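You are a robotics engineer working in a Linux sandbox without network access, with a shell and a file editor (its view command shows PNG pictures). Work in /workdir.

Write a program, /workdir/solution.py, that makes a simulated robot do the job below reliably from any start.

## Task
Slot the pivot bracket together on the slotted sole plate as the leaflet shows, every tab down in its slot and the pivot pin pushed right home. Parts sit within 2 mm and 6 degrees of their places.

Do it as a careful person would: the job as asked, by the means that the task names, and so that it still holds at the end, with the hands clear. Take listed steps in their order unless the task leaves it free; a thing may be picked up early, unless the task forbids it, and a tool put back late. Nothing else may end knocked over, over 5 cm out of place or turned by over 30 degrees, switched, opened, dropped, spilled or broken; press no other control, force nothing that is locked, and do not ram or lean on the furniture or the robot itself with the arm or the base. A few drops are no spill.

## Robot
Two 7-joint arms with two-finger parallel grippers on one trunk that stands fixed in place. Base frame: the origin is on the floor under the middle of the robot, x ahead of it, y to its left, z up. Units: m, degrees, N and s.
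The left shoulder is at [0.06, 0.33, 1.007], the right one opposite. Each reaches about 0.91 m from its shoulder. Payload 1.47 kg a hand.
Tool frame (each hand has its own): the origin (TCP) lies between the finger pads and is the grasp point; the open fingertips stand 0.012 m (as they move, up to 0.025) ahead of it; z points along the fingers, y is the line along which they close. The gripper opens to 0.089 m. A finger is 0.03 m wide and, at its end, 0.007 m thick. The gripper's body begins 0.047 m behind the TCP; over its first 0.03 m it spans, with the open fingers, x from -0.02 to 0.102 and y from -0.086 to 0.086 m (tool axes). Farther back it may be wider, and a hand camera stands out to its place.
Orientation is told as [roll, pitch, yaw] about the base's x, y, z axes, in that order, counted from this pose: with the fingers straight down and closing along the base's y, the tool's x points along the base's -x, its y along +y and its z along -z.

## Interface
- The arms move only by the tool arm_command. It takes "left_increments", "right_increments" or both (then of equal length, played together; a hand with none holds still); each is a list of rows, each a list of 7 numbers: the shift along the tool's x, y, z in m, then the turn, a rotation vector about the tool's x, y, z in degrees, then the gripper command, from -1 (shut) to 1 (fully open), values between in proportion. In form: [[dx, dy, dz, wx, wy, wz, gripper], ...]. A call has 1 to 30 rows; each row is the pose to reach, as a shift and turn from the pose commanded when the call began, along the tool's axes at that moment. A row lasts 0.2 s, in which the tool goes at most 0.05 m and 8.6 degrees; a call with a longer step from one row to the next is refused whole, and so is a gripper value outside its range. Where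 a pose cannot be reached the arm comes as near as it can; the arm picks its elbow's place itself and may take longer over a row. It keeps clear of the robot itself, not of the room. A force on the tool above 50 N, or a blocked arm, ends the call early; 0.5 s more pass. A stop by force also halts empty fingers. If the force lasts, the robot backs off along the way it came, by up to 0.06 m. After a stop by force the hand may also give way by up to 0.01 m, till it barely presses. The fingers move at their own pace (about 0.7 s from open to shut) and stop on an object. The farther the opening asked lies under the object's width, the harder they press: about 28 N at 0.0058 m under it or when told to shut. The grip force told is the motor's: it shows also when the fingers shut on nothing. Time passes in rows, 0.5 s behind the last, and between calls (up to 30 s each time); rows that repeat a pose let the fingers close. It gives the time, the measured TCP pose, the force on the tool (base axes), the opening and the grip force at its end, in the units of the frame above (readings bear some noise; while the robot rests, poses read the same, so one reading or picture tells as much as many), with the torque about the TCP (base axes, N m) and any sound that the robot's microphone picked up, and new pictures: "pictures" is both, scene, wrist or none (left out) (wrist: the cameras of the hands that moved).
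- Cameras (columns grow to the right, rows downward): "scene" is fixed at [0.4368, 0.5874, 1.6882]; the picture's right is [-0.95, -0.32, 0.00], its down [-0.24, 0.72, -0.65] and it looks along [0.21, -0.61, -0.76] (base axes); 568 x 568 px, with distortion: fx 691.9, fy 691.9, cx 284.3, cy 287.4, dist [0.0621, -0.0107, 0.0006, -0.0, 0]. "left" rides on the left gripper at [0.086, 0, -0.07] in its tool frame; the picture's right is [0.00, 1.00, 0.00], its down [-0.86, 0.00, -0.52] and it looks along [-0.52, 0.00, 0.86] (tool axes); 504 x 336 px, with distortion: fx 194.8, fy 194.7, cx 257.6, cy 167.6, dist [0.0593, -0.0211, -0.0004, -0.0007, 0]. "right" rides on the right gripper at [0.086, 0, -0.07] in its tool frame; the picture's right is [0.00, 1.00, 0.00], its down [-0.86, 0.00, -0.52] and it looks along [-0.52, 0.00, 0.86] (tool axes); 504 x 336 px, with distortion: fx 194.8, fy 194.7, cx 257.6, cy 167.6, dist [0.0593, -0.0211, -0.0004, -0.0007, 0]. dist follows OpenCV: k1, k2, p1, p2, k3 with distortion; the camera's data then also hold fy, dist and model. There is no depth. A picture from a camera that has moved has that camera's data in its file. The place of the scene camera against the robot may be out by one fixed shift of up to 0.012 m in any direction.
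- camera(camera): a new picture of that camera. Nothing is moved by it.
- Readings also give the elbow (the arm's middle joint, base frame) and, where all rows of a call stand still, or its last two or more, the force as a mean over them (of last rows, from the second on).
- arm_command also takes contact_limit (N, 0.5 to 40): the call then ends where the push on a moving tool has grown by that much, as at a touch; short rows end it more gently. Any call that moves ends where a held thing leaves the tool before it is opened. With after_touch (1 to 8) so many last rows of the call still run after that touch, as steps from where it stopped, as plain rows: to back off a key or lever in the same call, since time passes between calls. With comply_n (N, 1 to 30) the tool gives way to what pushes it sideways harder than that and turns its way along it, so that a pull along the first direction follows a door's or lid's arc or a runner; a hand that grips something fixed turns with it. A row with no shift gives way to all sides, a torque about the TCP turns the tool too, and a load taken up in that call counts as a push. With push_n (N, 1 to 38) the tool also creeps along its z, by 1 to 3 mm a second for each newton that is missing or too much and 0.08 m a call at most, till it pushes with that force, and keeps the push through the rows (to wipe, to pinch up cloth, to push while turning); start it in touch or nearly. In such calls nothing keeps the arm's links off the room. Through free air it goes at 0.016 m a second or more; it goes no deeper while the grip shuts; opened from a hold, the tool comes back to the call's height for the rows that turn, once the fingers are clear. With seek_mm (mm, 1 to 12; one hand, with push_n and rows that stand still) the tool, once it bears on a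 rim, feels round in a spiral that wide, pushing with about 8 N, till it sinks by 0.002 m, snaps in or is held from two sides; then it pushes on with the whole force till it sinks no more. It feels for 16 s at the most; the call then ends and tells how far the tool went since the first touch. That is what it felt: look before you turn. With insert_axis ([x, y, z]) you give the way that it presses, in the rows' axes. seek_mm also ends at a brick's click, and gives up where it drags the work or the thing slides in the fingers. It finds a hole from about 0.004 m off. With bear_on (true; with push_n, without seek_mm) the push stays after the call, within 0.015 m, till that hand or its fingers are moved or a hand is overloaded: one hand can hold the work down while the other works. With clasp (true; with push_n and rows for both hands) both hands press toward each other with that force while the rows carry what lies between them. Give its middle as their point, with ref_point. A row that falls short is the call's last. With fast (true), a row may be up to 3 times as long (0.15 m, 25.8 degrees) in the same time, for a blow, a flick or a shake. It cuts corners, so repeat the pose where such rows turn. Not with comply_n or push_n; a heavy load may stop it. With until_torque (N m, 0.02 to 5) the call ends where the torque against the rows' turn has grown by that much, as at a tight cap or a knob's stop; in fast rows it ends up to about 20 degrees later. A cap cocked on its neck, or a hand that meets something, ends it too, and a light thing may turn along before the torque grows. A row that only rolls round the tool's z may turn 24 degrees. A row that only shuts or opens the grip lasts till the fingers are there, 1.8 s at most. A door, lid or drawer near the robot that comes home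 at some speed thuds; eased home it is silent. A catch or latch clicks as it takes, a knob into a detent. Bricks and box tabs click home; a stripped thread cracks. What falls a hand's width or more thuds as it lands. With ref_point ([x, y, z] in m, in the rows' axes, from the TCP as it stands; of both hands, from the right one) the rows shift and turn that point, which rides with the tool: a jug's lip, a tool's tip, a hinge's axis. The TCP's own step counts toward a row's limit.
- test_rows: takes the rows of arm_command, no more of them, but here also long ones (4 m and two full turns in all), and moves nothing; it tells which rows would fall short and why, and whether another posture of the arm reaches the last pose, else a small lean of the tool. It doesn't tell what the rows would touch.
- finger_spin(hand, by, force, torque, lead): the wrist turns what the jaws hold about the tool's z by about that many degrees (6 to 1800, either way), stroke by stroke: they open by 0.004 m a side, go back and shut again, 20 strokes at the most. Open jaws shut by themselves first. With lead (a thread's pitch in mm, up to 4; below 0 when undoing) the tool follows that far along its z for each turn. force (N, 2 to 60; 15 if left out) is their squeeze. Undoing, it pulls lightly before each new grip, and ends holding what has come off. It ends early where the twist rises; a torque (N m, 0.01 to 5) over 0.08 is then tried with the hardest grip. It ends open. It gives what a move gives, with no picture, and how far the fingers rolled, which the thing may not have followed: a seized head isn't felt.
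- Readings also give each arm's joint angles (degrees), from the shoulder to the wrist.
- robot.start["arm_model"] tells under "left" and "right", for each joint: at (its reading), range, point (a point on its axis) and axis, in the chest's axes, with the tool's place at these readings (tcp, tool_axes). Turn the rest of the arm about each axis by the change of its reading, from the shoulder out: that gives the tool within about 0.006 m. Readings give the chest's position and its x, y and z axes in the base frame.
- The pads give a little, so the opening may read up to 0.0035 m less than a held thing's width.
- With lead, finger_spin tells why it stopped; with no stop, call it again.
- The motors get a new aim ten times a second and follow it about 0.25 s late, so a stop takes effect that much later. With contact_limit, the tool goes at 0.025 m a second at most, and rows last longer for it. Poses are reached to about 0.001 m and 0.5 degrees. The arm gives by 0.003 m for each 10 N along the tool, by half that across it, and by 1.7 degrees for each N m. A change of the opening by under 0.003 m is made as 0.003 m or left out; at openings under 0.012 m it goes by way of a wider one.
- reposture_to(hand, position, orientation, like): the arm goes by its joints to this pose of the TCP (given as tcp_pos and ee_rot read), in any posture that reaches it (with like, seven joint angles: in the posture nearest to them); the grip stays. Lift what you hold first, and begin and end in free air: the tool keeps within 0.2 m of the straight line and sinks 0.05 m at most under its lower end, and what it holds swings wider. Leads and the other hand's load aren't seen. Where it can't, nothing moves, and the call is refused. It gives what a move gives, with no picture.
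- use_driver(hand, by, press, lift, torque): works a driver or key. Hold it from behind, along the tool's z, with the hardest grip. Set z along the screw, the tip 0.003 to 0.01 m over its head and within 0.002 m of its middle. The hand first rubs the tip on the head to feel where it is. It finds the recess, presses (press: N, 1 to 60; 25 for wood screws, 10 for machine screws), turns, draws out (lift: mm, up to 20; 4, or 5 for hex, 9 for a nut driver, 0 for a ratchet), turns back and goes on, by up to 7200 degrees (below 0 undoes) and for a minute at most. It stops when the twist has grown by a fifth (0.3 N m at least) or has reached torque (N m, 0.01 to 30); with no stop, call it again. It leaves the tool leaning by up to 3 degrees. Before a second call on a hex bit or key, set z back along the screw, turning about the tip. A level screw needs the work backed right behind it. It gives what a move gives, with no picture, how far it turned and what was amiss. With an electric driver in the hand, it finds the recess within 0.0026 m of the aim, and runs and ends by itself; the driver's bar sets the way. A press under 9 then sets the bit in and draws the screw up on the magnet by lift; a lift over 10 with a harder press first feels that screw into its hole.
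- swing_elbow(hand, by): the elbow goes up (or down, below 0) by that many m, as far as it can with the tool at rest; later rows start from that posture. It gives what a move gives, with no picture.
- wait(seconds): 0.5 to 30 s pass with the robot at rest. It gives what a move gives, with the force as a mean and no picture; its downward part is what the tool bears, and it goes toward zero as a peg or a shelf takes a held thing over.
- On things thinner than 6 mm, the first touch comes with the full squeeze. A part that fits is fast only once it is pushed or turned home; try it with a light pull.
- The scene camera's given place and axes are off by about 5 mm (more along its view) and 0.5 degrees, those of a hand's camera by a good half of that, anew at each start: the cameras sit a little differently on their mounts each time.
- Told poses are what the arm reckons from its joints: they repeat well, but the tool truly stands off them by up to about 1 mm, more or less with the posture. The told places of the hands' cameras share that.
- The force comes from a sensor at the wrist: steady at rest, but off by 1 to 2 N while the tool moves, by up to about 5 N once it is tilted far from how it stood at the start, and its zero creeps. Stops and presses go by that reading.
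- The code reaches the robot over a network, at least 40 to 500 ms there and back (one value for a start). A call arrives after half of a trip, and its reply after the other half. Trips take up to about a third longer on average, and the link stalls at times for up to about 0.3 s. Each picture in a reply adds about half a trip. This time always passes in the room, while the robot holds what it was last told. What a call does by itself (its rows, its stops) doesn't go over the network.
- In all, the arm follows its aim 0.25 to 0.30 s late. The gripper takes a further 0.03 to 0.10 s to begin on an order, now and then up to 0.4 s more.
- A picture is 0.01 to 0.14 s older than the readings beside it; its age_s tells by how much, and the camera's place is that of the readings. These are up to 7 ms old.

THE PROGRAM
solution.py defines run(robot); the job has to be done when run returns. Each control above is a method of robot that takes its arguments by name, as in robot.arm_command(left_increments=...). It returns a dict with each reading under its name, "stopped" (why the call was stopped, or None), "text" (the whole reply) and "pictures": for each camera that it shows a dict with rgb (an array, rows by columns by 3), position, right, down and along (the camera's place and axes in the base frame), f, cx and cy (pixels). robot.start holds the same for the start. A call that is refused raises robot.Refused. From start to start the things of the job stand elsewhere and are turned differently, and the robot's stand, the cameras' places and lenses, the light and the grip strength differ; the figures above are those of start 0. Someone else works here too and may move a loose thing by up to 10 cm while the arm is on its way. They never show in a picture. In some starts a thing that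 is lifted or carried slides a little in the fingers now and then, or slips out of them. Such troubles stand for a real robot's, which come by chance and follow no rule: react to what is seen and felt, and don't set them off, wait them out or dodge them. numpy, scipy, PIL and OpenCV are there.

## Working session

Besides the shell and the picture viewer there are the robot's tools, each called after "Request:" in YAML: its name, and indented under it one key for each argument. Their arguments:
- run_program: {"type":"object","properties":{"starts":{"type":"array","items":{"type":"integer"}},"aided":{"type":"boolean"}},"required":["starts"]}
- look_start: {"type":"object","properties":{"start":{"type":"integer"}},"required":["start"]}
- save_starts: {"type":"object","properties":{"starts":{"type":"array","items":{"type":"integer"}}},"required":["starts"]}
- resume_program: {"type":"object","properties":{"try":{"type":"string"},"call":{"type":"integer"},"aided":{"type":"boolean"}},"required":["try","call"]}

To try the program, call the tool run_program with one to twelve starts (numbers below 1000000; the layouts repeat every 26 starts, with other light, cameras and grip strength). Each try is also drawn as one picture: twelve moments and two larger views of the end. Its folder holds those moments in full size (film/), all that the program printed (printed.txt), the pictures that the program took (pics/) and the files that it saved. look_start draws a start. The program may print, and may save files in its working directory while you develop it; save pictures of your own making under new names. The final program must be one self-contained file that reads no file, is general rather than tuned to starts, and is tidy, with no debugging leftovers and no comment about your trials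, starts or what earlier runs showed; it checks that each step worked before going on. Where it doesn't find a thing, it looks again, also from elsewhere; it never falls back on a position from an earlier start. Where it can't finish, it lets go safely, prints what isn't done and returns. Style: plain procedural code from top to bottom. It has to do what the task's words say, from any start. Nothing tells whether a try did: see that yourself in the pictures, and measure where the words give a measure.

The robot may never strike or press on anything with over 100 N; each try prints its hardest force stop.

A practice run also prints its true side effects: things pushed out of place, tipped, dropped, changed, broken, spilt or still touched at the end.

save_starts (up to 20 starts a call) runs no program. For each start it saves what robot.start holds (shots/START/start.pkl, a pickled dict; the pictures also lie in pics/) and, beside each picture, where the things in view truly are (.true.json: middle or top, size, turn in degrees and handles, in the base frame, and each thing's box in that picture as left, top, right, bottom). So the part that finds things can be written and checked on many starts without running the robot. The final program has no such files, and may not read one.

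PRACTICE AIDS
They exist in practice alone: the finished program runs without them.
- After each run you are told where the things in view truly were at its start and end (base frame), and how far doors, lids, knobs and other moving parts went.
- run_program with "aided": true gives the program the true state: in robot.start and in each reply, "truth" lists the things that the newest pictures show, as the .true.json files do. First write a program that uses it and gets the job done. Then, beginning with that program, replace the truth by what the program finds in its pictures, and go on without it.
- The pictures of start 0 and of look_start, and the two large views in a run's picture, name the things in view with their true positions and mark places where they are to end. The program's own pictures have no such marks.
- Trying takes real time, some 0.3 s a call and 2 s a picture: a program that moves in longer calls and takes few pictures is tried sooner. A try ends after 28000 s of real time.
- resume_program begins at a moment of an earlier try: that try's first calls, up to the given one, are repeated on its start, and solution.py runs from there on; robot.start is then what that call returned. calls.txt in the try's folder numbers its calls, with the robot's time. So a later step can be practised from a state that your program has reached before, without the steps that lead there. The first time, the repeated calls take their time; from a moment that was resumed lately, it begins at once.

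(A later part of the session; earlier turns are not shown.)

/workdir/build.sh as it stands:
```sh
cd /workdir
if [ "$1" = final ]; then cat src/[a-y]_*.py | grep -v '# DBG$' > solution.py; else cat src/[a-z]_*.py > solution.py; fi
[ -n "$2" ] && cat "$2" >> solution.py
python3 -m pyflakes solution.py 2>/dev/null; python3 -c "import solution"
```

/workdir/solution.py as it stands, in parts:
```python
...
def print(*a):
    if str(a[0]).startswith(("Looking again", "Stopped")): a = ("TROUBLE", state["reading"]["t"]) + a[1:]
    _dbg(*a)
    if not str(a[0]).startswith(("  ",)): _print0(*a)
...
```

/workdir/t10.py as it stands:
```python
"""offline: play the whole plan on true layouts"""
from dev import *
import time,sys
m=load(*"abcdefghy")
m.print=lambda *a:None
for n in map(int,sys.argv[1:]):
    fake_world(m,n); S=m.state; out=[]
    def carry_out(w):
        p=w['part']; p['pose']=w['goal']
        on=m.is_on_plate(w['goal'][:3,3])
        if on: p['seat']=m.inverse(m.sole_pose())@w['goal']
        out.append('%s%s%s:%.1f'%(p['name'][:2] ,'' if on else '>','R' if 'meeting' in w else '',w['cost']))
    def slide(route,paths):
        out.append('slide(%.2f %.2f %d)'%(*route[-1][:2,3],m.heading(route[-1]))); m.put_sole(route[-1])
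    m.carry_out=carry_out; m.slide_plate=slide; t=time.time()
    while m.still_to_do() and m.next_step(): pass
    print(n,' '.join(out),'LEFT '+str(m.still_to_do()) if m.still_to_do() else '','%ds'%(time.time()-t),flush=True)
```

```bash
cd /workdir && sh build.sh final && wc -l solution.py && sed -n 1,760p solution.py | cut -c1-200 | head -c 29000
```

```text
2345 solution.py
"""Slots the pivot bracket together on its sole plate.

Order of the leaflet: sole plate, four bosses, two long ribs, two cross ribs,
deck, two cheeks, pivot pin. The parts are found by fitting their outlines to
the pictures of the hand cameras, and are felt into their slots.
Lengths are in m unless a name or comment says mm; poses are 4 x 4 matrices.
"""
import heapq
import itertools

import cv2
import numpy as np
from scipy.ndimage import distance_transform_edt
from scipy.optimize import least_squares, linear_sum_assignment
from scipy.spatial import ConvexHull, cKDTree
from scipy.spatial.transform import Rotation

MM = 0.001
DEG = np.pi / 180
X, Y, Z = np.eye(3)


# ---------------------------------------------------------------- poses

def unit(v):
    v = np.asarray(v, float)
    return v / np.maximum(np.linalg.norm(v, axis=-1, keepdims=True), 1e-12)


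def frame(axes, origin=(0, 0, 0)):
    pose = np.eye(4)
    pose[:3, :3], pose[:3, 3] = axes, origin
    return pose


def shift(*offset):
    return frame(np.eye(3), np.ravel(offset))


def turn(axis, degrees):
    return frame(cv2.Rodrigues(unit(axis) * degrees * DEG)[0])


def twist(six):
    """The pose for a shift (first three) and a rotation vector (last three)."""
    return frame(cv2.Rodrigues(np.array(six[3:], float))[0], six[:3])


def untwist(pose):
    return np.r_[pose[:3, 3], Rotation.from_matrix(pose[:3, :3]).as_rotvec()]


def inverse(pose):
    return frame(pose[:3, :3].T, -pose[:3, :3].T @ pose[:3, 3])


def carry(pose, points):
    return np.asarray(points, float) @ pose[:3, :3].T + pose[:3, 3]


def apart(a, b):
    """Distance (m) and angle (degrees) between two poses."""
    six = untwist(inverse(a) @ b)
    return np.linalg.norm(six[:3]), np.linalg.norm(six[3:]) / DEG


def heading(pose):
    return np.arctan2(pose[1, 0], pose[0, 0]) / DEG


def tilt_of(pose):
    return np.arccos(np.clip(pose[2, 2], -1, 1)) / DEG


def flat_pose(x, y, z, yaw):
    return shift(x, y, z) @ turn(Z, yaw)


def levelled(pose, height):
    return flat_pose(*pose[:2, 3], height, heading(pose))


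def between(a, b, share):
    six = untwist(inverse(a) @ b)
    return a @ twist(six * share)


def raised(pose, height):
    return shift(0, 0, height) @ pose


# ---------------------------------------------------------------- shapes of the kit
# A solid is an outline (mm) drawn out along a third axis; a shape is a list of solids.

LYING = np.eye(3)
STANDING = np.array([X, Z, -Y]).T
END_ON = np.array([Y, Z, X]).T
CELL = 0.25


def arc(x, y, radius, start=0, end=360):
    steps = max(3, int(abs(end - start) / 15))
    angles = np.linspace(start, end, steps + 1)[:steps + (end - start != 360)] * DEG
    return list(zip(x + radius * np.cos(angles), y + radius * np.sin(angles)))


def oblong(x, y, length, width, corner=0):
    a, b = length / 2 - corner, width / 2 - corner
    corners = [(x + a, y + b), (x - a, y + b), (x - a, y - b), (x + a, y - b)]
    if not corner:
        return corners
    return [p for k, c in enumerate(corners) for p in arc(*c, corner, 90 * k, 90 * k + 90)]


def mirrored(half):
    return half + [(-u, v) for u, v in half[::-1]]


def solid(loops, low, high, axes=LYING, round_=None, faces=(0, 1)):
    """Samples a solid's edges and draws its section, for fitting, sight lines and clearances."""
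    loops = [np.array(loop, float) for loop in loops]
    points, tangents = [], []
    for loop in loops:
        steps = np.roll(loop, -1, 0) - loop
        ways = unit(steps)
        for start, step, way, before in zip(loop, steps, ways, np.roll(ways, 1, 0)):
            length = np.linalg.norm(step)
            sharp = way @ before < 0.8
            if sharp and high - low > 3:
                for share in (0.3, 0.5, 0.7):
                    points.append([*start, low + share * (high - low)])
                    tangents.append(Z)
            if sharp and length < 3:
                continue
            count = max(1, round(length / (2.5 if length < 40 else 4)))
            for share, face in itertools.product((np.arange(count) + 0.5) / count, faces):
                points.append([*(start + share * step), (low, high)[face]])
                tangents.append([*way, 0])
    corner = loops[0].min(0) - 1
    size = np.ceil((loops[0].max(0) + 1 - corner) / CELL).astype(int)
    section = np.zeros(size[::-1], np.uint8)
    for k, loop in enumerate(loops):
        cv2.fillPoly(section, [np.round((loop - corner) / CELL * 16).astype(np.int32)], int(k == 0), shift=4)
    return dict(place=frame(axes), corner=corner, section=cv2.erode(section, np.ones((3, 3), np.uint8)) > 0,
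                distance=cv2.distanceTransform(1 - section, cv2.DIST_L2, 5) * CELL,
                low=np.r_[loops[0].min(0), low], high=np.r_[loops[0].max(0), high], round=round_,
                points=np.array(points) @ axes.T * MM, tangents=np.array(tangents) @ axes.T)


def cylinder(radius, low, high, axes=LYING, bore=0, faces=(0, 1)):
    loops = [arc(0, 0, radius)] + ([arc(0, 0, bore)] if bore else [])
    return solid(loops, low, high, axes, radius, faces)


def block(x, y, z):
    """A box from its three ranges (mm)."""
    return solid([oblong(np.mean(x), np.mean(y), x[1] - x[0], y[1] - y[0])], *z, faces=(1,))


def moved(shape, pose):
    return [dict(body, place=pose @ body["place"], points=carry(pose, body["points"]),
                 tangents=body["tangents"] @ pose[:3, :3].T) for body in shape]


def at_mm(x, y, z, yaw=0):
    return flat_pose(x * MM, y * MM, z * MM, yaw)


FOUR = [(1, 1), (-1, 1), (-1, -1), (1, -1)]
CHEEK_SLOTS = [oblong(20 * s, 0, 5.5, 30.5) for s in (1, -1)]
SHAPES = {
    "sole": [solid([oblong(0, 0, 220, 140, 6)] + CHEEK_SLOTS
                   + [arc(92 * a, 52 * b, 7.8) for a, b in FOUR]
                   + [oblong(36 * a, 22 * b, 20.5, 5.5) for a, b in FOUR]
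                   + [oblong(60 * a, 44 * b, 5.5, 16.5) for a, b in FOUR], -6, 0, faces=(1,))],
    "boss": [cylinder(12, 0, 15, bore=4.5), cylinder(7.5, -5, 0, bore=4.5, faces=(0,))],
    "long rib": [solid([mirrored([(26, 0), (26, -3.5), (27.5, -5), (44.5, -5), (46, -3.5), (46, 0), (80, 0),
                                  (80, 40), (64.3, 40), (62.8, 38.5), (62.8, 19.7), (57.2, 19.7),
                                  (57.2, 38.5), (55.7, 40), (48, 40), (48, 43.5), (46.5, 45), (33.5, 45),
                                  (32, 43.5), (32, 40)])], -2.5, 2.5, STANDING)],
    "cross rib": [solid([mirrored([(17.7, 0), (19.2, 1.5), (19.2, 20.3), (24.8, 20.3), (24.8, 1.5), (26.3, 0),
                                   (36, 0), (36, -3.5), (37.5, -5), (50.5, -5), (52, -3.5), (52, 0), (58, 0),
                                   (58, 10), (32, 40)])], -2.5, 2.5, STANDING)],
    "deck": [solid([oblong(0, 0, 150, 60, 4)] + CHEEK_SLOTS
                   + [oblong(40 * a, 22 * b, 16.5, 5.5) for a, b in FOUR], 0, 6)],
    "cheek": [solid([[(-26, 0), (-15, 0), (-15, -48.5), (-13.5, -50), (13.5, -50), (15, -48.5), (15, 0), (26, 0)]
                     + arc(0, 30, 26, 0, 180), arc(0, 30, 8.4)], -2.5, 2.5, STANDING)],
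    "pin": [cylinder(8, -65, 0, END_ON, faces=(0,)), cylinder(12, 0, 23.5, END_ON)],
    "rib rack": [block((-65, 65), y, (0, 20)) for y in ((-95, -78), (-72, -28), (-22, 22), (28, 72), (78, 95))],
    "cheek rack": [block((-75, 75), y, (0, 28)) for y in ((-22, -3), (3, 22))],
    "deck stand": [block((-60, 60), (-17, 17), (-22, 0))],
    "pin cradle": [block(x, y, (-24, 2)) for x in ((-62, -54), (-12, -4)) for y in ((-13, -9), (9, 13))]
    + [block((-66, -2), (-13, 13), (-24, -14))],
}
PIN_PLAN = [solid([[(-66, -8), (0, -8), (0, -12), (24, -12), (24, 12), (0, 12), (0, 8), (-66, 8)]], -1, 0, faces=(1,))]

# Height of each thing's origin over the bench as it is laid out, and what belongs with it there.
STANDS = {"sole": 0.006, "boss": 0.005, "deck": 0.022, "pin": 0.024, "rib rack": 0, "cheek rack": 0}
WITH_IT = {"rib rack": [("cross rib", at_mm(0, -75, 11)), ("cross rib", at_mm(0, -25, 11)),
                        ("long rib", at_mm(0, 25, 11)), ("long rib", at_mm(0, 75, 11))],
           "cheek rack": [("cheek", at_mm(-43, 0, 56)), ("cheek", at_mm(43, 0, 56))],
           "deck": [("deck stand", at_mm(0, 0, 0))], "pin": [("pin cradle", at_mm(0, 0, 0))]}

# Where the parts go, in the frame of the sole plate's top face, in the leaflet's order.
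SEATS = {"boss": [at_mm(92 * a, 52 * b, 0) for a, b in FOUR],
         "long rib": [at_mm(0, 22, 0), at_mm(0, -22, 0)],
         "cross rib": [at_mm(60, 0, 0, 90), at_mm(-60, 0, 0, 90)],
         "deck": [at_mm(0, 0, 40)],
         "cheek": [at_mm(20, 0, 46, 90), at_mm(-20, 0, 46, 90)],
         "pin": [at_mm(22.5, 0, 76), at_mm(-22.5, 0, 76, 180)]}
NEEDED = {"boss": 4, "long rib": 2, "cross rib": 2, "deck": 1, "cheek": 2, "pin": 1}
# Each part's centre of mass in its own frame.
MIDDLES = {name: np.array(point) * MM for name, point in (
    ("sole", (0, 0, -3)), ("boss", (0, 0, 7.5)), ("long rib", (0, 0, 19)), ("cross rib", (0, 0, 18)),
    ("deck", (0, 0, 3)), ("cheek", (0, 0, 6)), ("pin", (-13, 0, 0)))}
# A boss comes to rest upright, on the edges of spigot and flange, on its side or upside down.
BOSS_TILTS = np.array([0, 42, 90, 180])


def outline(name):
    return np.vstack([body["points"] for body in SHAPES[name]])


def twins(name, pose):
    """The poses in which the part is just the same."""
    return [pose @ turn(Z, yaw) for yaw in range(0, 360, {"boss": 15, "pin": 360}.get(name, 180))]


def resting(name, spot, attitude):
    """The pose of a part that is turned like the attitude and rests on this spot."""
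    pose = frame(attitude[:3, :3]) @ shift(-MIDDLES[name])
    return shift(spot - carry(pose, outline(name))[:, 2].min() * Z) @ pose


def resting_boss(spot, yaw, tilt):
    """The pose of a boss that rests on this spot with its top tilted toward the yaw."""
    return resting("boss", spot, turn(Z, yaw) @ turn(Y, tilt))


# ---------------------------------------------------------------- cameras and edge fitting

def project(view, points):
    """Pixels of base-frame points, and whether they lie well inside the picture."""
    local = carry(inverse(view["pose"]), points)
    depth = np.maximum(local[..., 2], 1e-3)
    x, y = np.clip(local[..., 0] / depth, -2, 2), np.clip(local[..., 1] / depth, -2, 2)
    k1, k2, p1, p2, k3 = view["dist"]
    r2 = np.minimum(x * x + y * y, 3)
    gain = 1 + r2 * (k1 + r2 * (k2 + r2 * k3))
    u = view["f"][0] * (x * gain + 2 * p1 * x * y + p2 * (r2 + 2 * x * x)) + view["c"][0]
    v = view["f"][1] * (y * gain + p1 * (r2 + 2 * y * y) + 2 * p2 * x * y) + view["c"][1]
    rows, cols = view["rgb"].shape[:2]
    inside = (depth > 0.02) & (u > 3) & (u < cols - 4) & (v > 3) & (v < rows - 4)
    return np.stack([u, v], -1), inside


def make_view(picture):
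    """A picture with its camera's data; the pose's axes are right, down and along."""
    u, _, vt = np.linalg.svd(np.array([picture["right"], picture["down"], picture["along"]], float).T)
    rgb = np.asarray(picture["rgb"], np.float32)
    return dict(pose=frame(u @ vt, picture["position"]), rgb=rgb, tone=16 * np.sqrt(rgb + 12),
                f=(picture["f"], picture.get("fy", picture["f"])), c=(picture["cx"], picture["cy"]),
                dist=picture.get("dist", np.zeros(5)), free=np.ones(rgb.shape[:2], bool), hand=None)


def sample(image, pixels):
    grid = pixels.astype(np.float32).reshape(len(pixels), -1, 2)
    values = cv2.remap(image, grid[..., 0], grid[..., 1], cv2.INTER_CUBIC, borderMode=cv2.BORDER_REPLICATE)
    return values.reshape(pixels.shape[:-1] + image.shape[2:])


def hidden(eye, points, things):
    """Which points one of the things, each a (shape, pose), hides from the eye."""
    blocked = np.zeros(len(points), bool)
    for shape, pose in things:
        for body in shape:
            local = inverse(pose @ body["place"])
            start = carry(local, eye) / MM
            way = carry(local, points) / MM - start
            way[np.abs(way) < 1e-9] = 1e-9
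            a, b = (body["low"] + 0.2 - start) / way, (body["high"] - 0.2 - start) / way
            enter = np.maximum(np.minimum(a, b).max(1), 0)
            leave = np.minimum(np.maximum(a, b).min(1), 1)
            hit = np.flatnonzero((leave > enter) & ~blocked)
            along = enter[hit, None] + (leave - enter)[hit, None] * np.linspace(0, 1, 20)
            cells = np.round((start[:2] + along[..., None] * way[hit, None, :2] - body["corner"]) / CELL).astype(int)
            blocked[hit] = body["section"][cells[..., 1], cells[..., 0]].any(1)
    return blocked


def visible_edges(view, shape, pose, others=()):
    """Points on the edges that this view should show, and their directions (part's frame)."""
    eye = view["pose"][:3, 3]
    points, tangents = [b["points"] for b in shape], [b["tangents"] for b in shape]
    for body in shape:
        if body["round"]:
            local = carry(inverse(pose @ body["place"]), eye) / MM
            spread = np.arccos(min(1, body["round"] / np.hypot(*local[:2])))
            levels = np.arange(body["low"][2] + 1.5, body["high"][2] - 1, 2)
            for angle in np.arctan2(local[1], local[0]) + np.array([spread, -spread]):
                rim = body["round"] * np.array([np.cos(angle), np.sin(angle)])
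                points.append(carry(body["place"], np.array([[*rim, level] for level in levels]) * MM))
                tangents.append(np.tile(body["place"][:3, 2], (len(levels), 1)))
    points, tangents = np.vstack(points), np.vstack(tangents)
    world = carry(pose, points)
    pixels, keep = project(view, world)
    at = np.round(pixels[keep]).astype(int)
    keep[keep] = view["free"][at[:, 1], at[:, 0]]
    keep[keep] = ~hidden(eye, world[keep], [(shape, pose), *others])
    return points[keep], tangents[keep]


def edge_normals(view, world, ways):
    pixels = project(view, world)[0]
    along = unit(project(view, world + ways * 1e-4)[0] - pixels)
    return pixels, along, along[:, ::-1] * [1, -1]


def find_edges(view, pose, points, tangents, reach):
    """Looks up to `reach` pixels across each edge: the pixel found, the edge's normal, a weight."""
    pixels, along, across = edge_normals(view, carry(pose, points), tangents @ pose[:3, :3].T)
    steps = np.arange(-np.ceil(reach) - 1, np.ceil(reach) + 1.1, 0.5)
    grid = (pixels[:, None, None] + steps[:, None, None] * across[:, None, None]
            + np.array([-1, 0, 1])[:, None] * along[:, None, None])
    profile = sample(view["tone"], grid).mean(2)
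    slope = np.linalg.norm(profile[:, 2:] - profile[:, :-2], axis=2)
    left, mid, right = slope[:, :-2], slope[:, 1:-1], slope[:, 2:]
    merit = ((mid >= left) & (mid > right)) * mid ** 0.7 * np.exp(-(steps[2:-2] / reach) ** 2)
    best, row = merit.argmax(1), np.arange(len(points))
    left, mid, right = left[row, best], mid[row, best], right[row, best]
    offset = steps[2:-2][best] + np.clip(0.25 * (right - left) / np.maximum(2 * mid - left - right, 1e-6), -0.25, 0.25)
    weight = (merit[row, best] > 0) * np.clip((mid - 3) / 9, 0, 1)
    return pixels + offset[:, None] * across, across, weight


def fit(shape, pose, views, slack, reaches=(6, 4, 2.5, 1.5, 1.2), others=(), prior=None):
    """Moves a shape onto its edges in the views.

    slack: how far it may stray from the prior along (mm) and about (degrees) its own axes.
    Gives the pose, the share of its visible edges that were found there (match), their
    number (count) and the information matrix.
    """
    prior = pose if prior is None else prior
    stiffness = 1 / (np.maximum(slack, 1e-4) * [MM, MM, MM, DEG, DEG, DEG]) ** 2
    for reach in reaches:
        seen = []
        for view in views:
            points, tangents = visible_edges(view, shape, pose, others)
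            if len(points):
                seen.append((view, points, *find_edges(view, pose, points, tangents, reach)))
        if not seen:
            return dict(pose=pose, match=0, count=0, information=np.diag(stiffness))
        for _ in range(4):
            normal, pull = np.diag(stiffness), -stiffness * untwist(inverse(prior) @ pose)
            agree = []
            for view, points, found, across, weight in seen:
                world = carry(pose, points)
                pixels = project(view, world)[0]
                miss = ((found - pixels) * across).sum(1)
                gain = np.stack([((project(view, world + 1e-5 * axis)[0] - pixels) * across).sum(1) / 1e-5
                                 for axis in pose[:3, :3].T], 1)
                rows = np.hstack([gain, np.cross(points, gain)])
                trust = weight / (1 + (miss / (0.35 * reach)) ** 2) ** 2 / (0.4 * reach) ** 2
                normal += rows.T @ (rows * trust[:, None])
                pull += rows.T @ (miss * trust)
                agree.append(weight * np.exp(-miss ** 2))
            pose = pose @ twist(np.linalg.solve(normal, pull))
    agree = np.concatenate(agree)
    return dict(pose=pose, match=agree.mean(), count=len(agree), information=normal)


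def edge_field(views, xs, ys, height):
    """Edge directions on a level plane as doubled-angle vectors, averaged over the views."""
    grid = np.stack([*np.meshgrid(xs, ys), np.full((len(ys), len(xs)), height)], -1)
    total, seen = np.zeros((len(ys), len(xs), 2), np.float32), np.zeros((len(ys), len(xs)), np.float32)
    for view in views:
        pixels, inside = project(view, grid)
        pixels = pixels.astype(np.float32)
        inside &= cv2.remap(view["free"].astype(np.uint8), pixels, None, cv2.INTER_NEAREST) > 0
        flat = cv2.remap(view["tone"], cv2.resize(pixels, None, fx=2, fy=2), None, cv2.INTER_LINEAR)
        flat = cv2.GaussianBlur(flat, (0, 0), 0.7)
        gx, gy = cv2.Sobel(flat, cv2.CV_32F, 1, 0) / 8, cv2.Sobel(flat, cv2.CV_32F, 0, 1) / 8
        field = np.dstack([(gx * gx - gy * gy).sum(2), 2 * (gx * gy).sum(2)])
        field /= (gx * gx + gy * gy).sum(2)[..., None] + 25
        total += cv2.resize(field, inside.shape[::-1], interpolation=cv2.INTER_AREA) * inside[..., None]
        seen += inside
    return total / np.maximum(seen, 1)[..., None]


def search(shape, views, height, region, degrees, count):
    """The likeliest level poses of a shape, turned by up to so many degrees, by its edges as seen from above."""
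    cell = 0.002
    points, tangents = np.vstack([b["points"] for b in shape]), np.vstack([b["tangents"] for b in shape])
    keep = (np.abs(tangents[:, 2]) < 0.01) & ~hidden(np.array([0, 0, 50.0]), points, [(shape, np.eye(4))])
    points, tangents = points[keep], tangents[keep]
    half = int(np.hypot(points[:, 0], points[:, 1]).max() / cell) + 2
    xs, ys = (np.arange(low - half * cell, high + half * cell, cell) for low, high in region)
    levels = np.round(points[:, 2] / MM)
    fields = {level: edge_field(views, xs, ys, height + level * MM)
              for level in set(levels) if (levels == level).mean() > 0.1}
    best = np.full((len(ys) - 2 * half, len(xs) - 2 * half), -np.inf)
    best_yaw = np.zeros_like(best)
    for yaw in range(0, degrees, 2):
        cells = np.round(carry(turn(Z, yaw), points)[:, :2] / cell).astype(int) + half
        doubled = 2 * (np.arctan2(tangents[:, 1], tangents[:, 0]) + (yaw + 90) * DEG)
        score = 0
        for level, field in fields.items():
            stencil, on = np.zeros((2 * half + 1, 2 * half + 1, 2), np.float32), levels == level
            stencil[cells[on, 1], cells[on, 0]] = np.c_[np.cos(doubled[on]), np.sin(doubled[on])]
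            score = score + cv2.matchTemplate(field, stencil, cv2.TM_CCORR) / np.square(stencil).sum()
        best_yaw[score > best] = yaw
        best = np.maximum(best, score)
    poses = []
    for _ in range(count):
        row, col = np.unravel_index(best.argmax(), best.shape)
        poses.append(flat_pose(xs[col + half], ys[row + half], height, best_yaw[row, col]))
        best[max(0, row - 4):row + 5, max(0, col - 4):col + 5] = -np.inf
    return poses


def brass(view):
    """Pixels that are far yellower than the bench."""
    rgb = cv2.GaussianBlur(view["rgb"], (0, 0), 0.7)
    ratio = (rgb[..., 2] + 8) / (rgb[..., 1] + 8)
    bright = rgb[..., 0] > 60
    return (ratio < 0.5 * np.median(ratio[bright & view["free"]])) & bright & (rgb[..., 1] > 0.45 * rgb[..., 0]) & view["free"]


def sight_lines(view, pixels):
    (fx, fy), (cx, cy) = view["f"], view["c"]
    lens = np.array([[fx, 0, cx], [0, fy, cy], [0, 0, 1]])
    flat = cv2.undistortPoints(np.reshape(pixels, (-1, 1, 2)).astype(float), lens, np.array(view["dist"], float))
    return unit(np.c_[flat[:, 0], np.ones(len(flat))] @ view["pose"][:3, :3].T)


def on_level(view, pixels, height):
    """Where the sight lines of these pixels meet a level plane."""
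    ways, eye = sight_lines(view, pixels), view["pose"][:3, 3]
    return eye + ways * ((height - eye[2]) / np.minimum(ways[:, 2], -1e-3))[:, None]


def edge_planes(view):
    """The picture's edge pixels as sight lines and normals of the planes through eye and edge.

    Also, for each pixel of the picture, which of them is nearest and how well it lies on that one.
    """
    smooth = cv2.GaussianBlur(view["tone"], (0, 0), 0.8)
    gx, gy = cv2.Sobel(smooth, cv2.CV_32F, 1, 0), cv2.Sobel(smooth, cv2.CV_32F, 0, 1)
    edges = (cv2.Canny(gx.astype(np.int16), gy.astype(np.int16), 14, 30, L2gradient=True) > 0) & view["free"]
    doubled = cv2.GaussianBlur(np.dstack([(gx * gx - gy * gy).sum(2), 2 * (gx * gy).sum(2)]), (0, 0), 0.8)[edges]
    angles, pixels = np.arctan2(doubled[:, 1], doubled[:, 0]) / 2, np.argwhere(edges)[:, ::-1]
    rays = sight_lines(view, pixels)
    planes = unit(np.cross(rays, sight_lines(view, pixels + np.c_[-np.sin(angles), np.cos(angles)])))
    gap, nearest = distance_transform_edt(~edges, return_indices=True)
    return dict(rays=rays, planes=planes, nearest=(np.cumsum(edges).reshape(edges.shape) - 1)[tuple(nearest)],
                closeness=np.exp(-(gap / 1.5) ** 2))


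def edge_cloud(views, low, high):
    """Points in a box that lie on an edge in several views, and the directions of these edges."""
    edges, points, tangents = [edge_planes(view) for view in views], [], []
    for view, own in zip(views, edges):
        eye = view["pose"][:3, 3]
        samples = eye + own["rays"][::2, None] * np.arange(0.07, 0.42, 0.0012)[:, None]
        ray, step = np.nonzero(((samples > low) & (samples < high)).all(2))
        samples, weights, planes = samples[ray, step], [], []
        for other, theirs in zip(views, edges):
            if other is not view:
                pixels, inside = project(other, samples)
                cols, rows = np.round(pixels * inside[:, None]).astype(int).T
                weights.append(theirs["closeness"][rows, cols] * inside)
                planes.append(theirs["nearest"][rows, cols])
        keep = np.sum(weights, 0) > 2
        planes = np.array([theirs["planes"][nearest[keep]] for theirs, nearest in zip((e for e in edges if e is not own), planes)])
        ways = unit(np.cross(own["planes"][::2][ray[keep]], planes))
        support = (np.array(weights)[:, keep] * np.exp(-(np.einsum("kni,jni->kjn", ways, planes) / 0.13) ** 2)).sum(1)
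        order = np.argsort(-support.max(0))
        best = order[np.unique(ray[keep][order], return_index=True)[1]]
        best = best[support.max(0)[best] > 2.2]
        points.append(samples[keep][best])
        tangents.append(ways[support.argmax(0)[best], best])
    return np.vstack(points), np.vstack(tangents)


def axes_along(ways, rolls):
    """Rotations that take x to these directions, rolled about them by these angles."""
    side = unit(np.cross(ways, [0.31, 0.53, 0.79]))
    side = side * np.cos(rolls)[:, None] + np.cross(ways, side) * np.sin(rolls)[:, None]
    return np.stack([ways, side, np.cross(ways, side)], 2)


def cloud_poses(shape, points, tangents, floor, count=14):
    """Poses that lay a shape's edges along those of the cloud, by random guesses that are then refined."""
    chance, cell, corner = np.random.default_rng(0), 0.002, points.min(0) - 0.012
    index = np.full(((points.max(0) + 0.012 - corner) / cell).astype(int) + 1, -1)
    index[tuple(((points - corner) / cell).astype(int).T)] = np.arange(len(points))
    gap, nearest = distance_transform_edt(index < 0, cell, return_indices=True)
    way_there = tangents[index[tuple(nearest)]]
    body, ways = np.vstack([b["points"] for b in shape]), np.vstack([b["tangents"] for b in shape])

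    def merit(axes, origins, some, tolerance):
        placed = body[some] @ axes.transpose(0, 2, 1) + origins[:, None]
        cells = tuple(np.clip(((placed - corner) / cell).astype(int), 0, np.array(gap.shape) - 1).transpose(2, 0, 1))
        along = ((ways[some] @ axes.transpose(0, 2, 1)) * way_there[cells]).sum(2)
        return (np.exp(-(gap[cells] / tolerance) ** 2) * along ** 4).mean(1) * (placed[..., 2].min(1) > floor - tolerance)

    guesses = []
    for _ in range(12):
        there, here = chance.integers(len(points), size=20000), chance.integers(len(body), size=20000)
        axes = (axes_along(tangents[there] * chance.choice([-1, 1], (20000, 1)), chance.uniform(0, 2 * np.pi, 20000))
                @ axes_along(ways[here], np.zeros(20000)).transpose(0, 2, 1))
        origins = points[there] - np.einsum("nij,nj->ni", axes, body[here])
        best = np.argsort(-merit(axes, origins, chance.choice(len(body), 40, False), 0.006))[:25]
        guesses += [frame(axes[k], origins[k]) for k in best]
    poses, some = np.array(guesses), chance.choice(len(body), min(len(body), 120), False)
    for size in (1, 1, 0.7, 0.7, 0.5, 0.5, 0.3, 0.3):
        steps = np.array([np.eye(4)] + [twist(step) for step in chance.normal(0, size, (40, 6)) * ([0.003] * 3 + [0.06] * 3)])
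        tried = (poses[:, None] @ steps).reshape(-1, 4, 4)
        merits = merit(tried[:, :3, :3], tried[:, :3, 3], some, 0.002 + 0.003 * size).reshape(len(poses), -1)
        poses = tried.reshape(len(poses), -1, 4, 4)[np.arange(len(poses)), merits.argmax(1)]
    distinct = []
    for pose in poses[np.argsort(-merits.max(1))]:
        if len(distinct) < count and all(cKDTree(carry(other, body)).query(carry(pose, body))[0].max() > 0.005 for other in distinct):
            distinct.append(pose)
    return distinct


def finger_tip(width):
    """How far the fingertips stand ahead of the TCP at this opening."""
    return np.interp(width, [0, 0.012, 0.03, 0.05, 0.07, 0.089], [0.0246, 0.0253, 0.0251, 0.0229, 0.0187, 0.0123])


def gripper_lumps(width):
    """The hand as convex lumps, each given by its corners in the tool frame."""
    gap, tip = width / 2 / MM, finger_tip(width) / MM
    elbow_y, elbow_z = np.interp(gap, [0, 6, 18, 45], [54, 60, 70, 88]), np.interp(gap, [0, 18, 45], [-39, -50, -72])
    lumps = []
    for side in (1, -1):
        for half, outline in ((15, [(gap, tip), (gap + 7, tip), (gap + 7, tip - 42), (gap, tip - 42)]),
                              (9, [(gap, tip - 8), (gap + 14, tip - 8), (gap + 14, tip - 42), (gap, tip - 42)]),
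                              (15, [(gap + 1, tip - 40), (gap + 16, tip - 42), (elbow_y, elbow_z + 4),
                                    (elbow_y - 4, elbow_z - 14), (50, -85), (min(gap + 1, 18), -50)])):
            lumps.append([(x, side * y, z) for x in (half, -half) for y, z in outline])
    for sections in (((20, -47), (21, -77)), ((21, -77), (28, -100), (36, -160))):
        lumps.append([(a * x, b * 50, z) for a, b in FOUR for x, z in sections])
    lumps.append(list(itertools.product((-59, -30), (-25, 25), (-126, -85))))
    lumps.append([(x, y, z) for y in (-14, 14) for x, z in ((78, -77), (101, -66), (114, -89), (91, -103))])
    lumps.append([(x, y, z) for y in (-5, 5) for x, z in ((34, -133), (34, -122), (85, -91), (90, -100))])
    lumps.append([(44 * np.cos(a), 44 * np.sin(a), z) for a in np.arange(8) * np.pi / 4 for z in (-160, -290)])
    return [np.array(lump, float) * MM for lump in lumps]


def mask_lumps(view, tool, lumps):
    """Marks the pixels that these lumps of a hand cover."""
    covered = np.zeros(view["free"].shape, np.uint8)
    for lump in lumps:
        hull = cv2.convexHull(np.round(project(view, carry(tool, lump))[0]).astype(np.int32))
        cv2.fillConvexPoly(covered, hull, 1)
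    view["free"] &= cv2.dilate(covered, np.ones((7, 7), np.uint8)) == 0

# ---------------------------------------------------------------- the robot

HANDS = ("left", "right")
HOMES = {"left": (0.44, 0.36), "right": (0.44, -0.3)}
DOWN = frame(np.diag([1.0, -1, -1]))
FULL_OPENING = 0.089
LONGEST_REACH = 0.642
ELBOW_ROOM = 0.125    # between the middle of the elbow and the wall beside the kit
# How far a part may hang down in the fingers once it has slid; so much room is kept between it and the work.
SLIDES = {"boss": 0.012, "long rib": 0.025, "cross rib": 0.02, "deck": 0.018, "cheek": 0.02, "pin": 0.014}
PLAIN_POSTURE = (0, -18, 0, 131, 0, 67, 0)
MOUNT = frame(np.array([Y, -unit([0.8556, 0, 0.5176]), unit([-0.5176, 0, 0.8556])]).T, (0.086, 0, -0.07))
state = {}


def begin(robot):
```

```bash
cd /workdir && cat src/h_stray.py src/y_main.py
```

```text
# ---------------------------------------------------------------- moving a part that has fallen badly

DRAG_STEPS = [(a, b, 0) for a in (-1, 0, 1) for b in (-1, 0, 1) if a or b] + [(0, 0, 1), (0, 0, -1)]
FLOORS = np.array([52, 28, 22, 20, 6, 0]) * MM    # heights of the seated deck, the racks, the sole plate and the bench


def upper_face(name, pose):
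    """The direction, in a part's own frame, in which its upper face looks."""
    across = Z if name in ("deck", "pin") else Y
    return across * np.copysign(1, pose[2, :3] @ across)


def lying_flat(name, pose, things):
    """The pose of a part that has sunk flat onto what is under its middle."""
    middle, face = carry(pose, MIDDLES[name]), pose[:3, :3] @ upper_face(name, pose)
    floors = state["bench"] + FLOORS
    probes = np.array([(*point, floor - MM) for floor in floors for point in arc(*middle[:2], 0.009)[::3]])
    bears = (distances(probes, things, MM).reshape(len(floors), -1) < MM / 2).mean(1) > 0.6
    floor = max(floors[bears & (floors < middle[2])], default=state["bench"])
    attitude = twist(np.r_[0, 0, 0, unit(np.cross(face, Z)) * np.arccos(min(1, face[2]))]) @ pose
    return resting(name, np.r_[middle[:2], floor], attitude)


def is_handy(part, pose, hands=HANDS, most=3.5):
    """Whether one of these hands can take a part that lies flat like this, with room to spare and a hold of at most this cost."""
    name = part["name"]
    return any(best_pick(hand, part, dict(hold, opening=hold["opening"] + 0.008), twins(name, pose))[0] < 3
               for hold in (spare_holds(name) if name == "pin" else edge_holds(name, [1.2])) if hold["cost"] < most for hand in hands)


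def drag_route(part):
    """The shortest way, as poses, over which a part slides to where it is handy; or None."""
    name, start, things = part["name"], part["pose"], others_than(part)
    rim = outline(name)[(outline(name) - MIDDLES[name]) @ upper_face(name, start) > 0.002]
    rooms = np.clip(distances(carry(start, rim), things, 0.004) - 0.0005, 0.0001, 0.003)
    nearest, farthest = min(0.48, carry(start, rim)[:, 0].min() - MM), max(0.78, middle_of(part)[0] + MM)

    def fits(pose, rooms):
        points = carry(pose, rim)
        return (points[:, 0].min() > nearest and points[:, 0].mean() < farthest and fence_room(points) > -0.06
                and np.all(distances(points, things, 0.004) > rooms))

    queue, seen = [(0, (0, 0, 0), [start])], {(0, 0, 0)}
    while queue and len(seen) < 5000:
        length, cell, route = heapq.heappop(queue)
        flat = lying_flat(name, route[-1], things)
        if length and fits(flat, 0.003):
            route = route[:-1] + [flat]
            if is_handy(part, flat, most=3 + length / 2):
                return route
        middle = carry(route[-1], MIDDLES[name])
        for step in DRAG_STEPS:
            there = tuple(np.add(cell, step))
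            if there not in seen:
                seen.add(there)
                pose = shift(middle + 0.012 * np.r_[step[:2], 0]) @ turn(Z, 12 * step[2]) @ shift(-middle) @ route[-1]
                if fits(pose, rooms):
                    heapq.heappush(queue, (length + np.linalg.norm(step) + abs(step[2]), there, route + [pose]))
    return None


def drag_way(part):
    """A way to drag a part as far along its route as an arm can, or None.

    The fingertips press on the face of a plate; the pin they straddle, so that it cannot roll.
    """
    name, things = part["name"], others_than(part)
    route = part["pose"][2, :3] @ upper_face(name, part["pose"]) > 0.5 and drag_route(part)
    if not route:
        return None
    route, lengthwise, ways = route[:13], Z if name == "cheek" else X, []
    presses = ((7, -5, 7), (7, 25, 11.5), (7, -25, 7)) if name == "pin" else ((24, 0, 3), (0, 0, 3), (0, 28, 3), (0, -28, 3))
    for gap, off, rise in np.array(presses) * MM:
        points = hand_points(gap)
        places = [flat_pose(*carry(pose, MIDDLES[name] + off * lengthwise) + rise * Z,
                            np.arctan2(*(pose[1::-1, :3] @ lengthwise)) / DEG) for pose in route]
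        for hand, yaw, lean in itertools.product(HANDS, range(0, 360, 180 if name == "pin" else 15), (15, 28, 40, 52)):
            corner = turn(Z, yaw) @ DOWN @ turn(Y, lean) @ shift(0.015, 0, -finger_tip(gap))
            tools = list(itertools.takewhile(
                lambda tool: arm_cost(hand, [tool, raised(tool, 0.03)]) < np.inf and fence_room(carry(tool, points)) > 0
                and clearance(carry(raised(tool, 0.002), points), things, 0.004) > 0.002, (place @ corner for place in places)))
            if len(tools) > 1 and room_cost(raised(tools[0], 0.002), gap, things) < np.inf:
                cost = max(arm_cost(hand, [tool]) for tool in tools) + (lean / 40) ** 2 + 3 * (len(route) - len(tools))
                ways.append(dict(cost=cost, part=part, hand=hand, gap=gap, tools=tools, goal=route[len(tools) - 1]))
        if ways and easiest(ways)["cost"] < 4:
            break
    return easiest(ways)


def drag(way):
    """Presses the fingertips on a part and slides it; where it has ended is then to be looked up."""
    part, hand, tools = way["part"], way["hand"], way["tools"]
    print("   == drag", part["name"], hand, len(tools), way["gap"], np.round(middle_of(part), 3), "lean", round(180 - tilt_of(tools[0])), "cost %.1f" % way["cost"], "to", np.round(carry(way["goal"], MIDDLES[part["name"]]), 3), six(part["pose"], way["goal"]))  # DBG
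    park(*HANDS)
    state["opening"][hand] = way["gap"]
    travel(hand, within_reach(hand, backed_off(tools[0], 0.04)))
    lose(part)
    if not follow(hand, [raised(tools[0], -0.008)], contact_limit=4):
        raise RuntimeError("the fingertips missed the " + part["name"])
    first, poses = tool_pose(hand), [between(a, b, share) for a, b in zip(tools, tools[1:]) for share in (0.5, 1)]
    send({hand: [raised(pose, first[2, 3] - pose[2, 3]) for pose in [first] * 3 + poses + poses[-1:] * 2]},
         push_n=12, insert_axis=(-Z @ first[:3, :3]).tolist())
    part["pose"], state["work_in_doubt"] = way["goal"], True
    follow(hand, [raised(tool_pose(hand), 0.015)])
    move(hand, [within_reach(hand, raised(tool_pose(hand), 0.03))], step=0.015)


def next_hands(part):
    """The hands from which a plate that lies flat can get to its seat: the deck directly, the others by a hand-over."""
    name = part["name"]
    goals = [sole_pose() @ seat for seat in free_seats(name)]
    usual = [hold for hold in edge_holds(name, [1.2]) if hold["cost"] < 3.5]
    if name == "deck":
        return [hand for hand in HANDS if any(best_goal(hand, part, hold, goals)[0] < np.inf for hold in usual)]
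    return [hand for hand in HANDS if relay_way(part, goals, {hand: [(hold, 0, part["pose"]) for hold in usual]})]


def laying_way(part):
    """A way to bring a stray part to where it lies better, or None; no part is moved like this more than six times."""
    part["moves"] += 1
    if part["moves"] > 6:
        return None
    name, things, places = part["name"], others_than(part), free_places(part, part["pose"])
    hands = next_hands(part) if name != "pin" else ()
    handy = list(itertools.islice((place for place in places if is_handy(part, lying_flat(name, place, things), hands)), 60)) if hands else []
    askew = with_snug(hold for roll in (12, -12, 24, -24) for hold in spare_holds(name, roll))
    return (easiest(ways_to(part, handy)) or easiest(ways_to(part, places[:18])) or drag_way(part)
            or easiest(ways_to(part, handy[:18] + places[:18], askew)))


# ---------------------------------------------------------------- the job

def still_to_do():
    """The names of the parts that are not seated yet, one for each part, in the leaflet's order."""
    return [name for name, count in NEEDED.items()
            for _ in range(count - sum(part["seat"] is not None for part in things_named(name)))]


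def put_back(hand):
    """Lifts the held part clear and sets it down where it came from, or else on a free spot."""
    move(hand, [within_reach(hand, raised(tool_pose(hand), 0.03))], step=0.01)
    measure_hold(hand, side_views(hand))
    part, in_hand = state["held"][hand]
    hold = dict(tool=inverse(in_hand), width=finger_gap(hand), opening=finger_gap(hand) + PLAY)
    cost, goal = best_pick(hand, part, hold, [part["pose"]])
    if cost == np.inf:
        goal = best_pick(hand, part, hold, free_places(part, held_pose(hand))[:40])[1]
    set_down(hand, goal, 0.005)
    lose(part)


def withdraw(hand):
    """Lowers what the hand may still hold until it is borne, lets go and takes the arm home."""
    if hand in state["held"]:
        if not has_lost_hold(hand):
            follow(hand, [raised(tool_pose(hand), -0.15)], contact_limit=4)
        state["held"][hand][0]["pose"] = held_pose(hand)
    if hand in state["held"] or tool_pose(hand)[2, 3] < state["bench"] + 0.05:
        let_go(hand)
    park(hand)


def free_hands():
    """After a mishap: notes where a part was lost, draws the fingers clear and puts back what is still held."""
    for hand in list(filter(has_lost_hold, state["held"])):
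        state["held"][hand][0]["pose"] = held_pose(hand)
        del state["held"][hand]
    for hand in HANDS:
        if (hand not in state["held"] or len(state["held"]) == 2) and tool_pose(hand)[2, 3] < state["bench"] + 0.22:
            if finger_gap(hand) > 0.002:
                let_go(hand)
            else:
                follow(hand, [within_reach(hand, backed_off(tool_pose(hand), 0.045))], step=0.015)
    for hand in list(state["held"]):
        park(other_hand(hand))
        try:
            put_back(hand)
        except (RuntimeError, state["robot"].Refused):
            withdraw(hand)
    park(*HANDS)


def way_for_bosses():
    """The next move with a boss: stand one up, fetch one that cannot be seated from where it is, or seat one."""
    bosses = loose("boss")
    upright = [boss for boss in bosses if tilt_of(boss["pose"]) < 1]
    for boss in bosses:
        way = standing_way(boss) if tilt_of(boss["pose"]) >= 1 else None
        if way:
            return way
    goals = [goal for goal in (sole_pose() @ seat for seat in free_seats("boss")) if is_open("boss", goal)]
    ways = shared_ways(upright, goals)
    for boss in upright:
        if boss["moves"] < 2 and not any(way and way["part"] is boss for way in ways):
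            boss["moves"] += 1
            way = fetching_way(boss)
            if way:
                return way
    return easiest(ways)


def way_for(name):
    """The next move with a rib, the deck, a cheek or the pin; one that lies astray comes first."""
    goals = [goal for goal in (sole_pose() @ seat for seat in free_seats(name)) if is_open(name, goal)]
    if not goals:
        return None
    for part in loose(name):
        if part["astray"]:
            way = easiest(ways_to(part, goals)) or relay_way(part, goals)
            way = way if way and way["cost"] < 9 else laying_way(part) or way
            if way:
                return way
    return easiest(shared_ways(loose(name), goals)) or easiest(relay_way(part, goals) for part in loose(name))


def next_step():
    """Does the next thing toward the finished bracket, or else moves a stray part out of the way; whether it did."""
    to_do = still_to_do()
    if not state["plate_near"] and all(tilt_of(boss["pose"]) < 1 for boss in loose("boss")):
        bring_plate_near()
        return True
    state["bosses_were_in"] |= to_do[0] != "boss"
    way = way_for_bosses() if to_do[0] == "boss" else None
    if not way and state["bosses_were_in"] and to_do[-1] != "boss":    # a boss that was knocked out may be free later
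        way = way_for(next(name for name in to_do if name != "boss"))
    for part in [part for name in list(NEEDED)[:0:-1] for part in loose(name) if part["astray"]]:
        way = way or laying_way(part)
    if way:
        (drag if "tools" in way else carry_out)(way)
        state["work_in_doubt"] |= not still_to_do()
    return bool(way)


def find_lost(names):
    return all(find_again(part) for name in names for part in things_named(name) if not part["known"])


def doubt_places():
    """Where the next parts cannot be handled they may have been seen wrongly, so each is sought once more."""
    parts = [part for part in loose(still_to_do()[0]) if not part.get("doubted")]
    for part in parts:
        part.update(known=False, doubted=True)
    return bool(parts)


def build():
    """Seats one part after the other. After a mishap it frees the hands, looks again and goes on."""
    mishaps = handled = 0
    for _ in range(60):
        try:
            if handled < mishaps:
                free_hands()
                handled = mishaps
            if not find_lost(list(NEEDED)[1:]):
                return
            if state["work_in_doubt"]:
                check_work()
            if not find_lost(NEEDED) or not still_to_do() or not next_step() and not doubt_places():
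                return
        except (RuntimeError, state["robot"].Refused) as trouble:
            print("Looking again:", trouble)
            mishaps, state["work_in_doubt"] = mishaps + 1, True
            if mishaps > 10:
                return


def run(robot):
    begin(robot)
    for step in (survey, build):
        try:
            step()
        except Exception as trouble:
            __import__("traceback").print_exc()  # DBG
            print("Stopped:", trouble)
            break
    for hand in HANDS:
        try:
            withdraw(hand)
        except (RuntimeError, robot.Refused) as trouble:
            print("The %s arm did not get home: %s" % (hand, trouble))
    print("Not seated: " + ", ".join(still_to_do()) if still_to_do() else "The bracket is together.")
```

```bash
cd /workdir && export OMP_NUM_THREADS=1 && cat > q.py <<'E'
import ast,builtins,re
src=open('solution.py').read()
t=ast.parse(src)
defs={n.name for n in t.body if isinstance(n,ast.FunctionDef)}
consts={x.id for n in t.body if isinstance(n,ast.Assign) for tg in n.targets for x in ast.walk(tg) if isinstance(x,ast.Name)}
imps={(a.asname or a.name).split('.')[0] for n in t.body if isinstance(n,(ast.Import,ast.ImportFrom)) for a in n.names}
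loads={n.id for n in ast.walk(t) if isinstance(n,ast.Name) and isinstance(n.ctx,ast.Load)}
stores={n.id for n in ast.walk(t) if isinstance(n,ast.Name) and isinstance(n.ctx,ast.Store)}|{a.arg for n in ast.walk(t) if isinstance(n,ast.arguments) for a in n.args+n.kwonlyargs+([n.vararg] if n.vararg else [])+([n.kwarg] if n.kwarg else [])}|{n.name for n in ast.walk(t) if isinstance(n,(ast.FunctionDef,ast.ExceptHandler)) and n.name}
print('unused',sorted((defs|consts|imps)-loads))
print('undefined',sorted(loads-stores-imps-set(dir(builtins))))
for f in t.body:
    if isinstance(f,ast.FunctionDef):
        st={n.id for n in ast.walk(f) if isinstance(n,ast.Name) and isinstance(n.ctx,ast.Store)}
        ld={n.id for n in ast.walk(f) if isinstance(n,ast.Name) and isinstance(n.ctx,ast.Load)}
        if st-ld-{'_'}: print('unused local',f.name,st-ld-{'_'})
        loc=st|{a.arg for n in ast.walk(f) if isinstance(n,ast.arguments) for a in n.args+n.kwonlyargs+([n.vararg] if n.vararg else [])+([n.kwarg] if n.kwarg else [])}|{n.name for n in ast.walk(f) if isinstance(n,(ast.FunctionDef,ast.ExceptHandler)) and n.name}
        und=ld-loc-defs-consts-imps-set(dir(builtins))
        if und: print('undefined in',f.name,und)
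E
python3 q.py; grep -n "print(\|DBG\|open(\|pickle\|truth" solution.py | grep -v is_open; python3 t10.py 0 7 | tail -8 | cut -c1-200
```

```text
unused ['run']
undefined []
2326:            print("Looking again:", trouble)
2338:            print("Stopped:", trouble)
2344:            print("The %s arm did not get home: %s" % (hand, trouble))
2345:    print("Not seated: " + ", ".join(still_to_do()) if still_to_do() else "The bracket is together.")
0 bo>:0.2 slide(0.67 -0.01 -100) bo:0.5 bo:0.5 bo:0.9 bo:1.2 lo:1.3 lo:3.4 cr:1.1 cr:2.3 de:1.3 ch:3.1 ch:3.2 pi:1.8  18s
7 slide(0.65 0.03 -91) bo:0.6 bo:0.9 bo:1.2 bo:2.3 lo:1.3 lo:2.3 cr:0.9 cr:1.7 de:1.3 ch:3.1 ch:3.4 pi:1.7  13s
```

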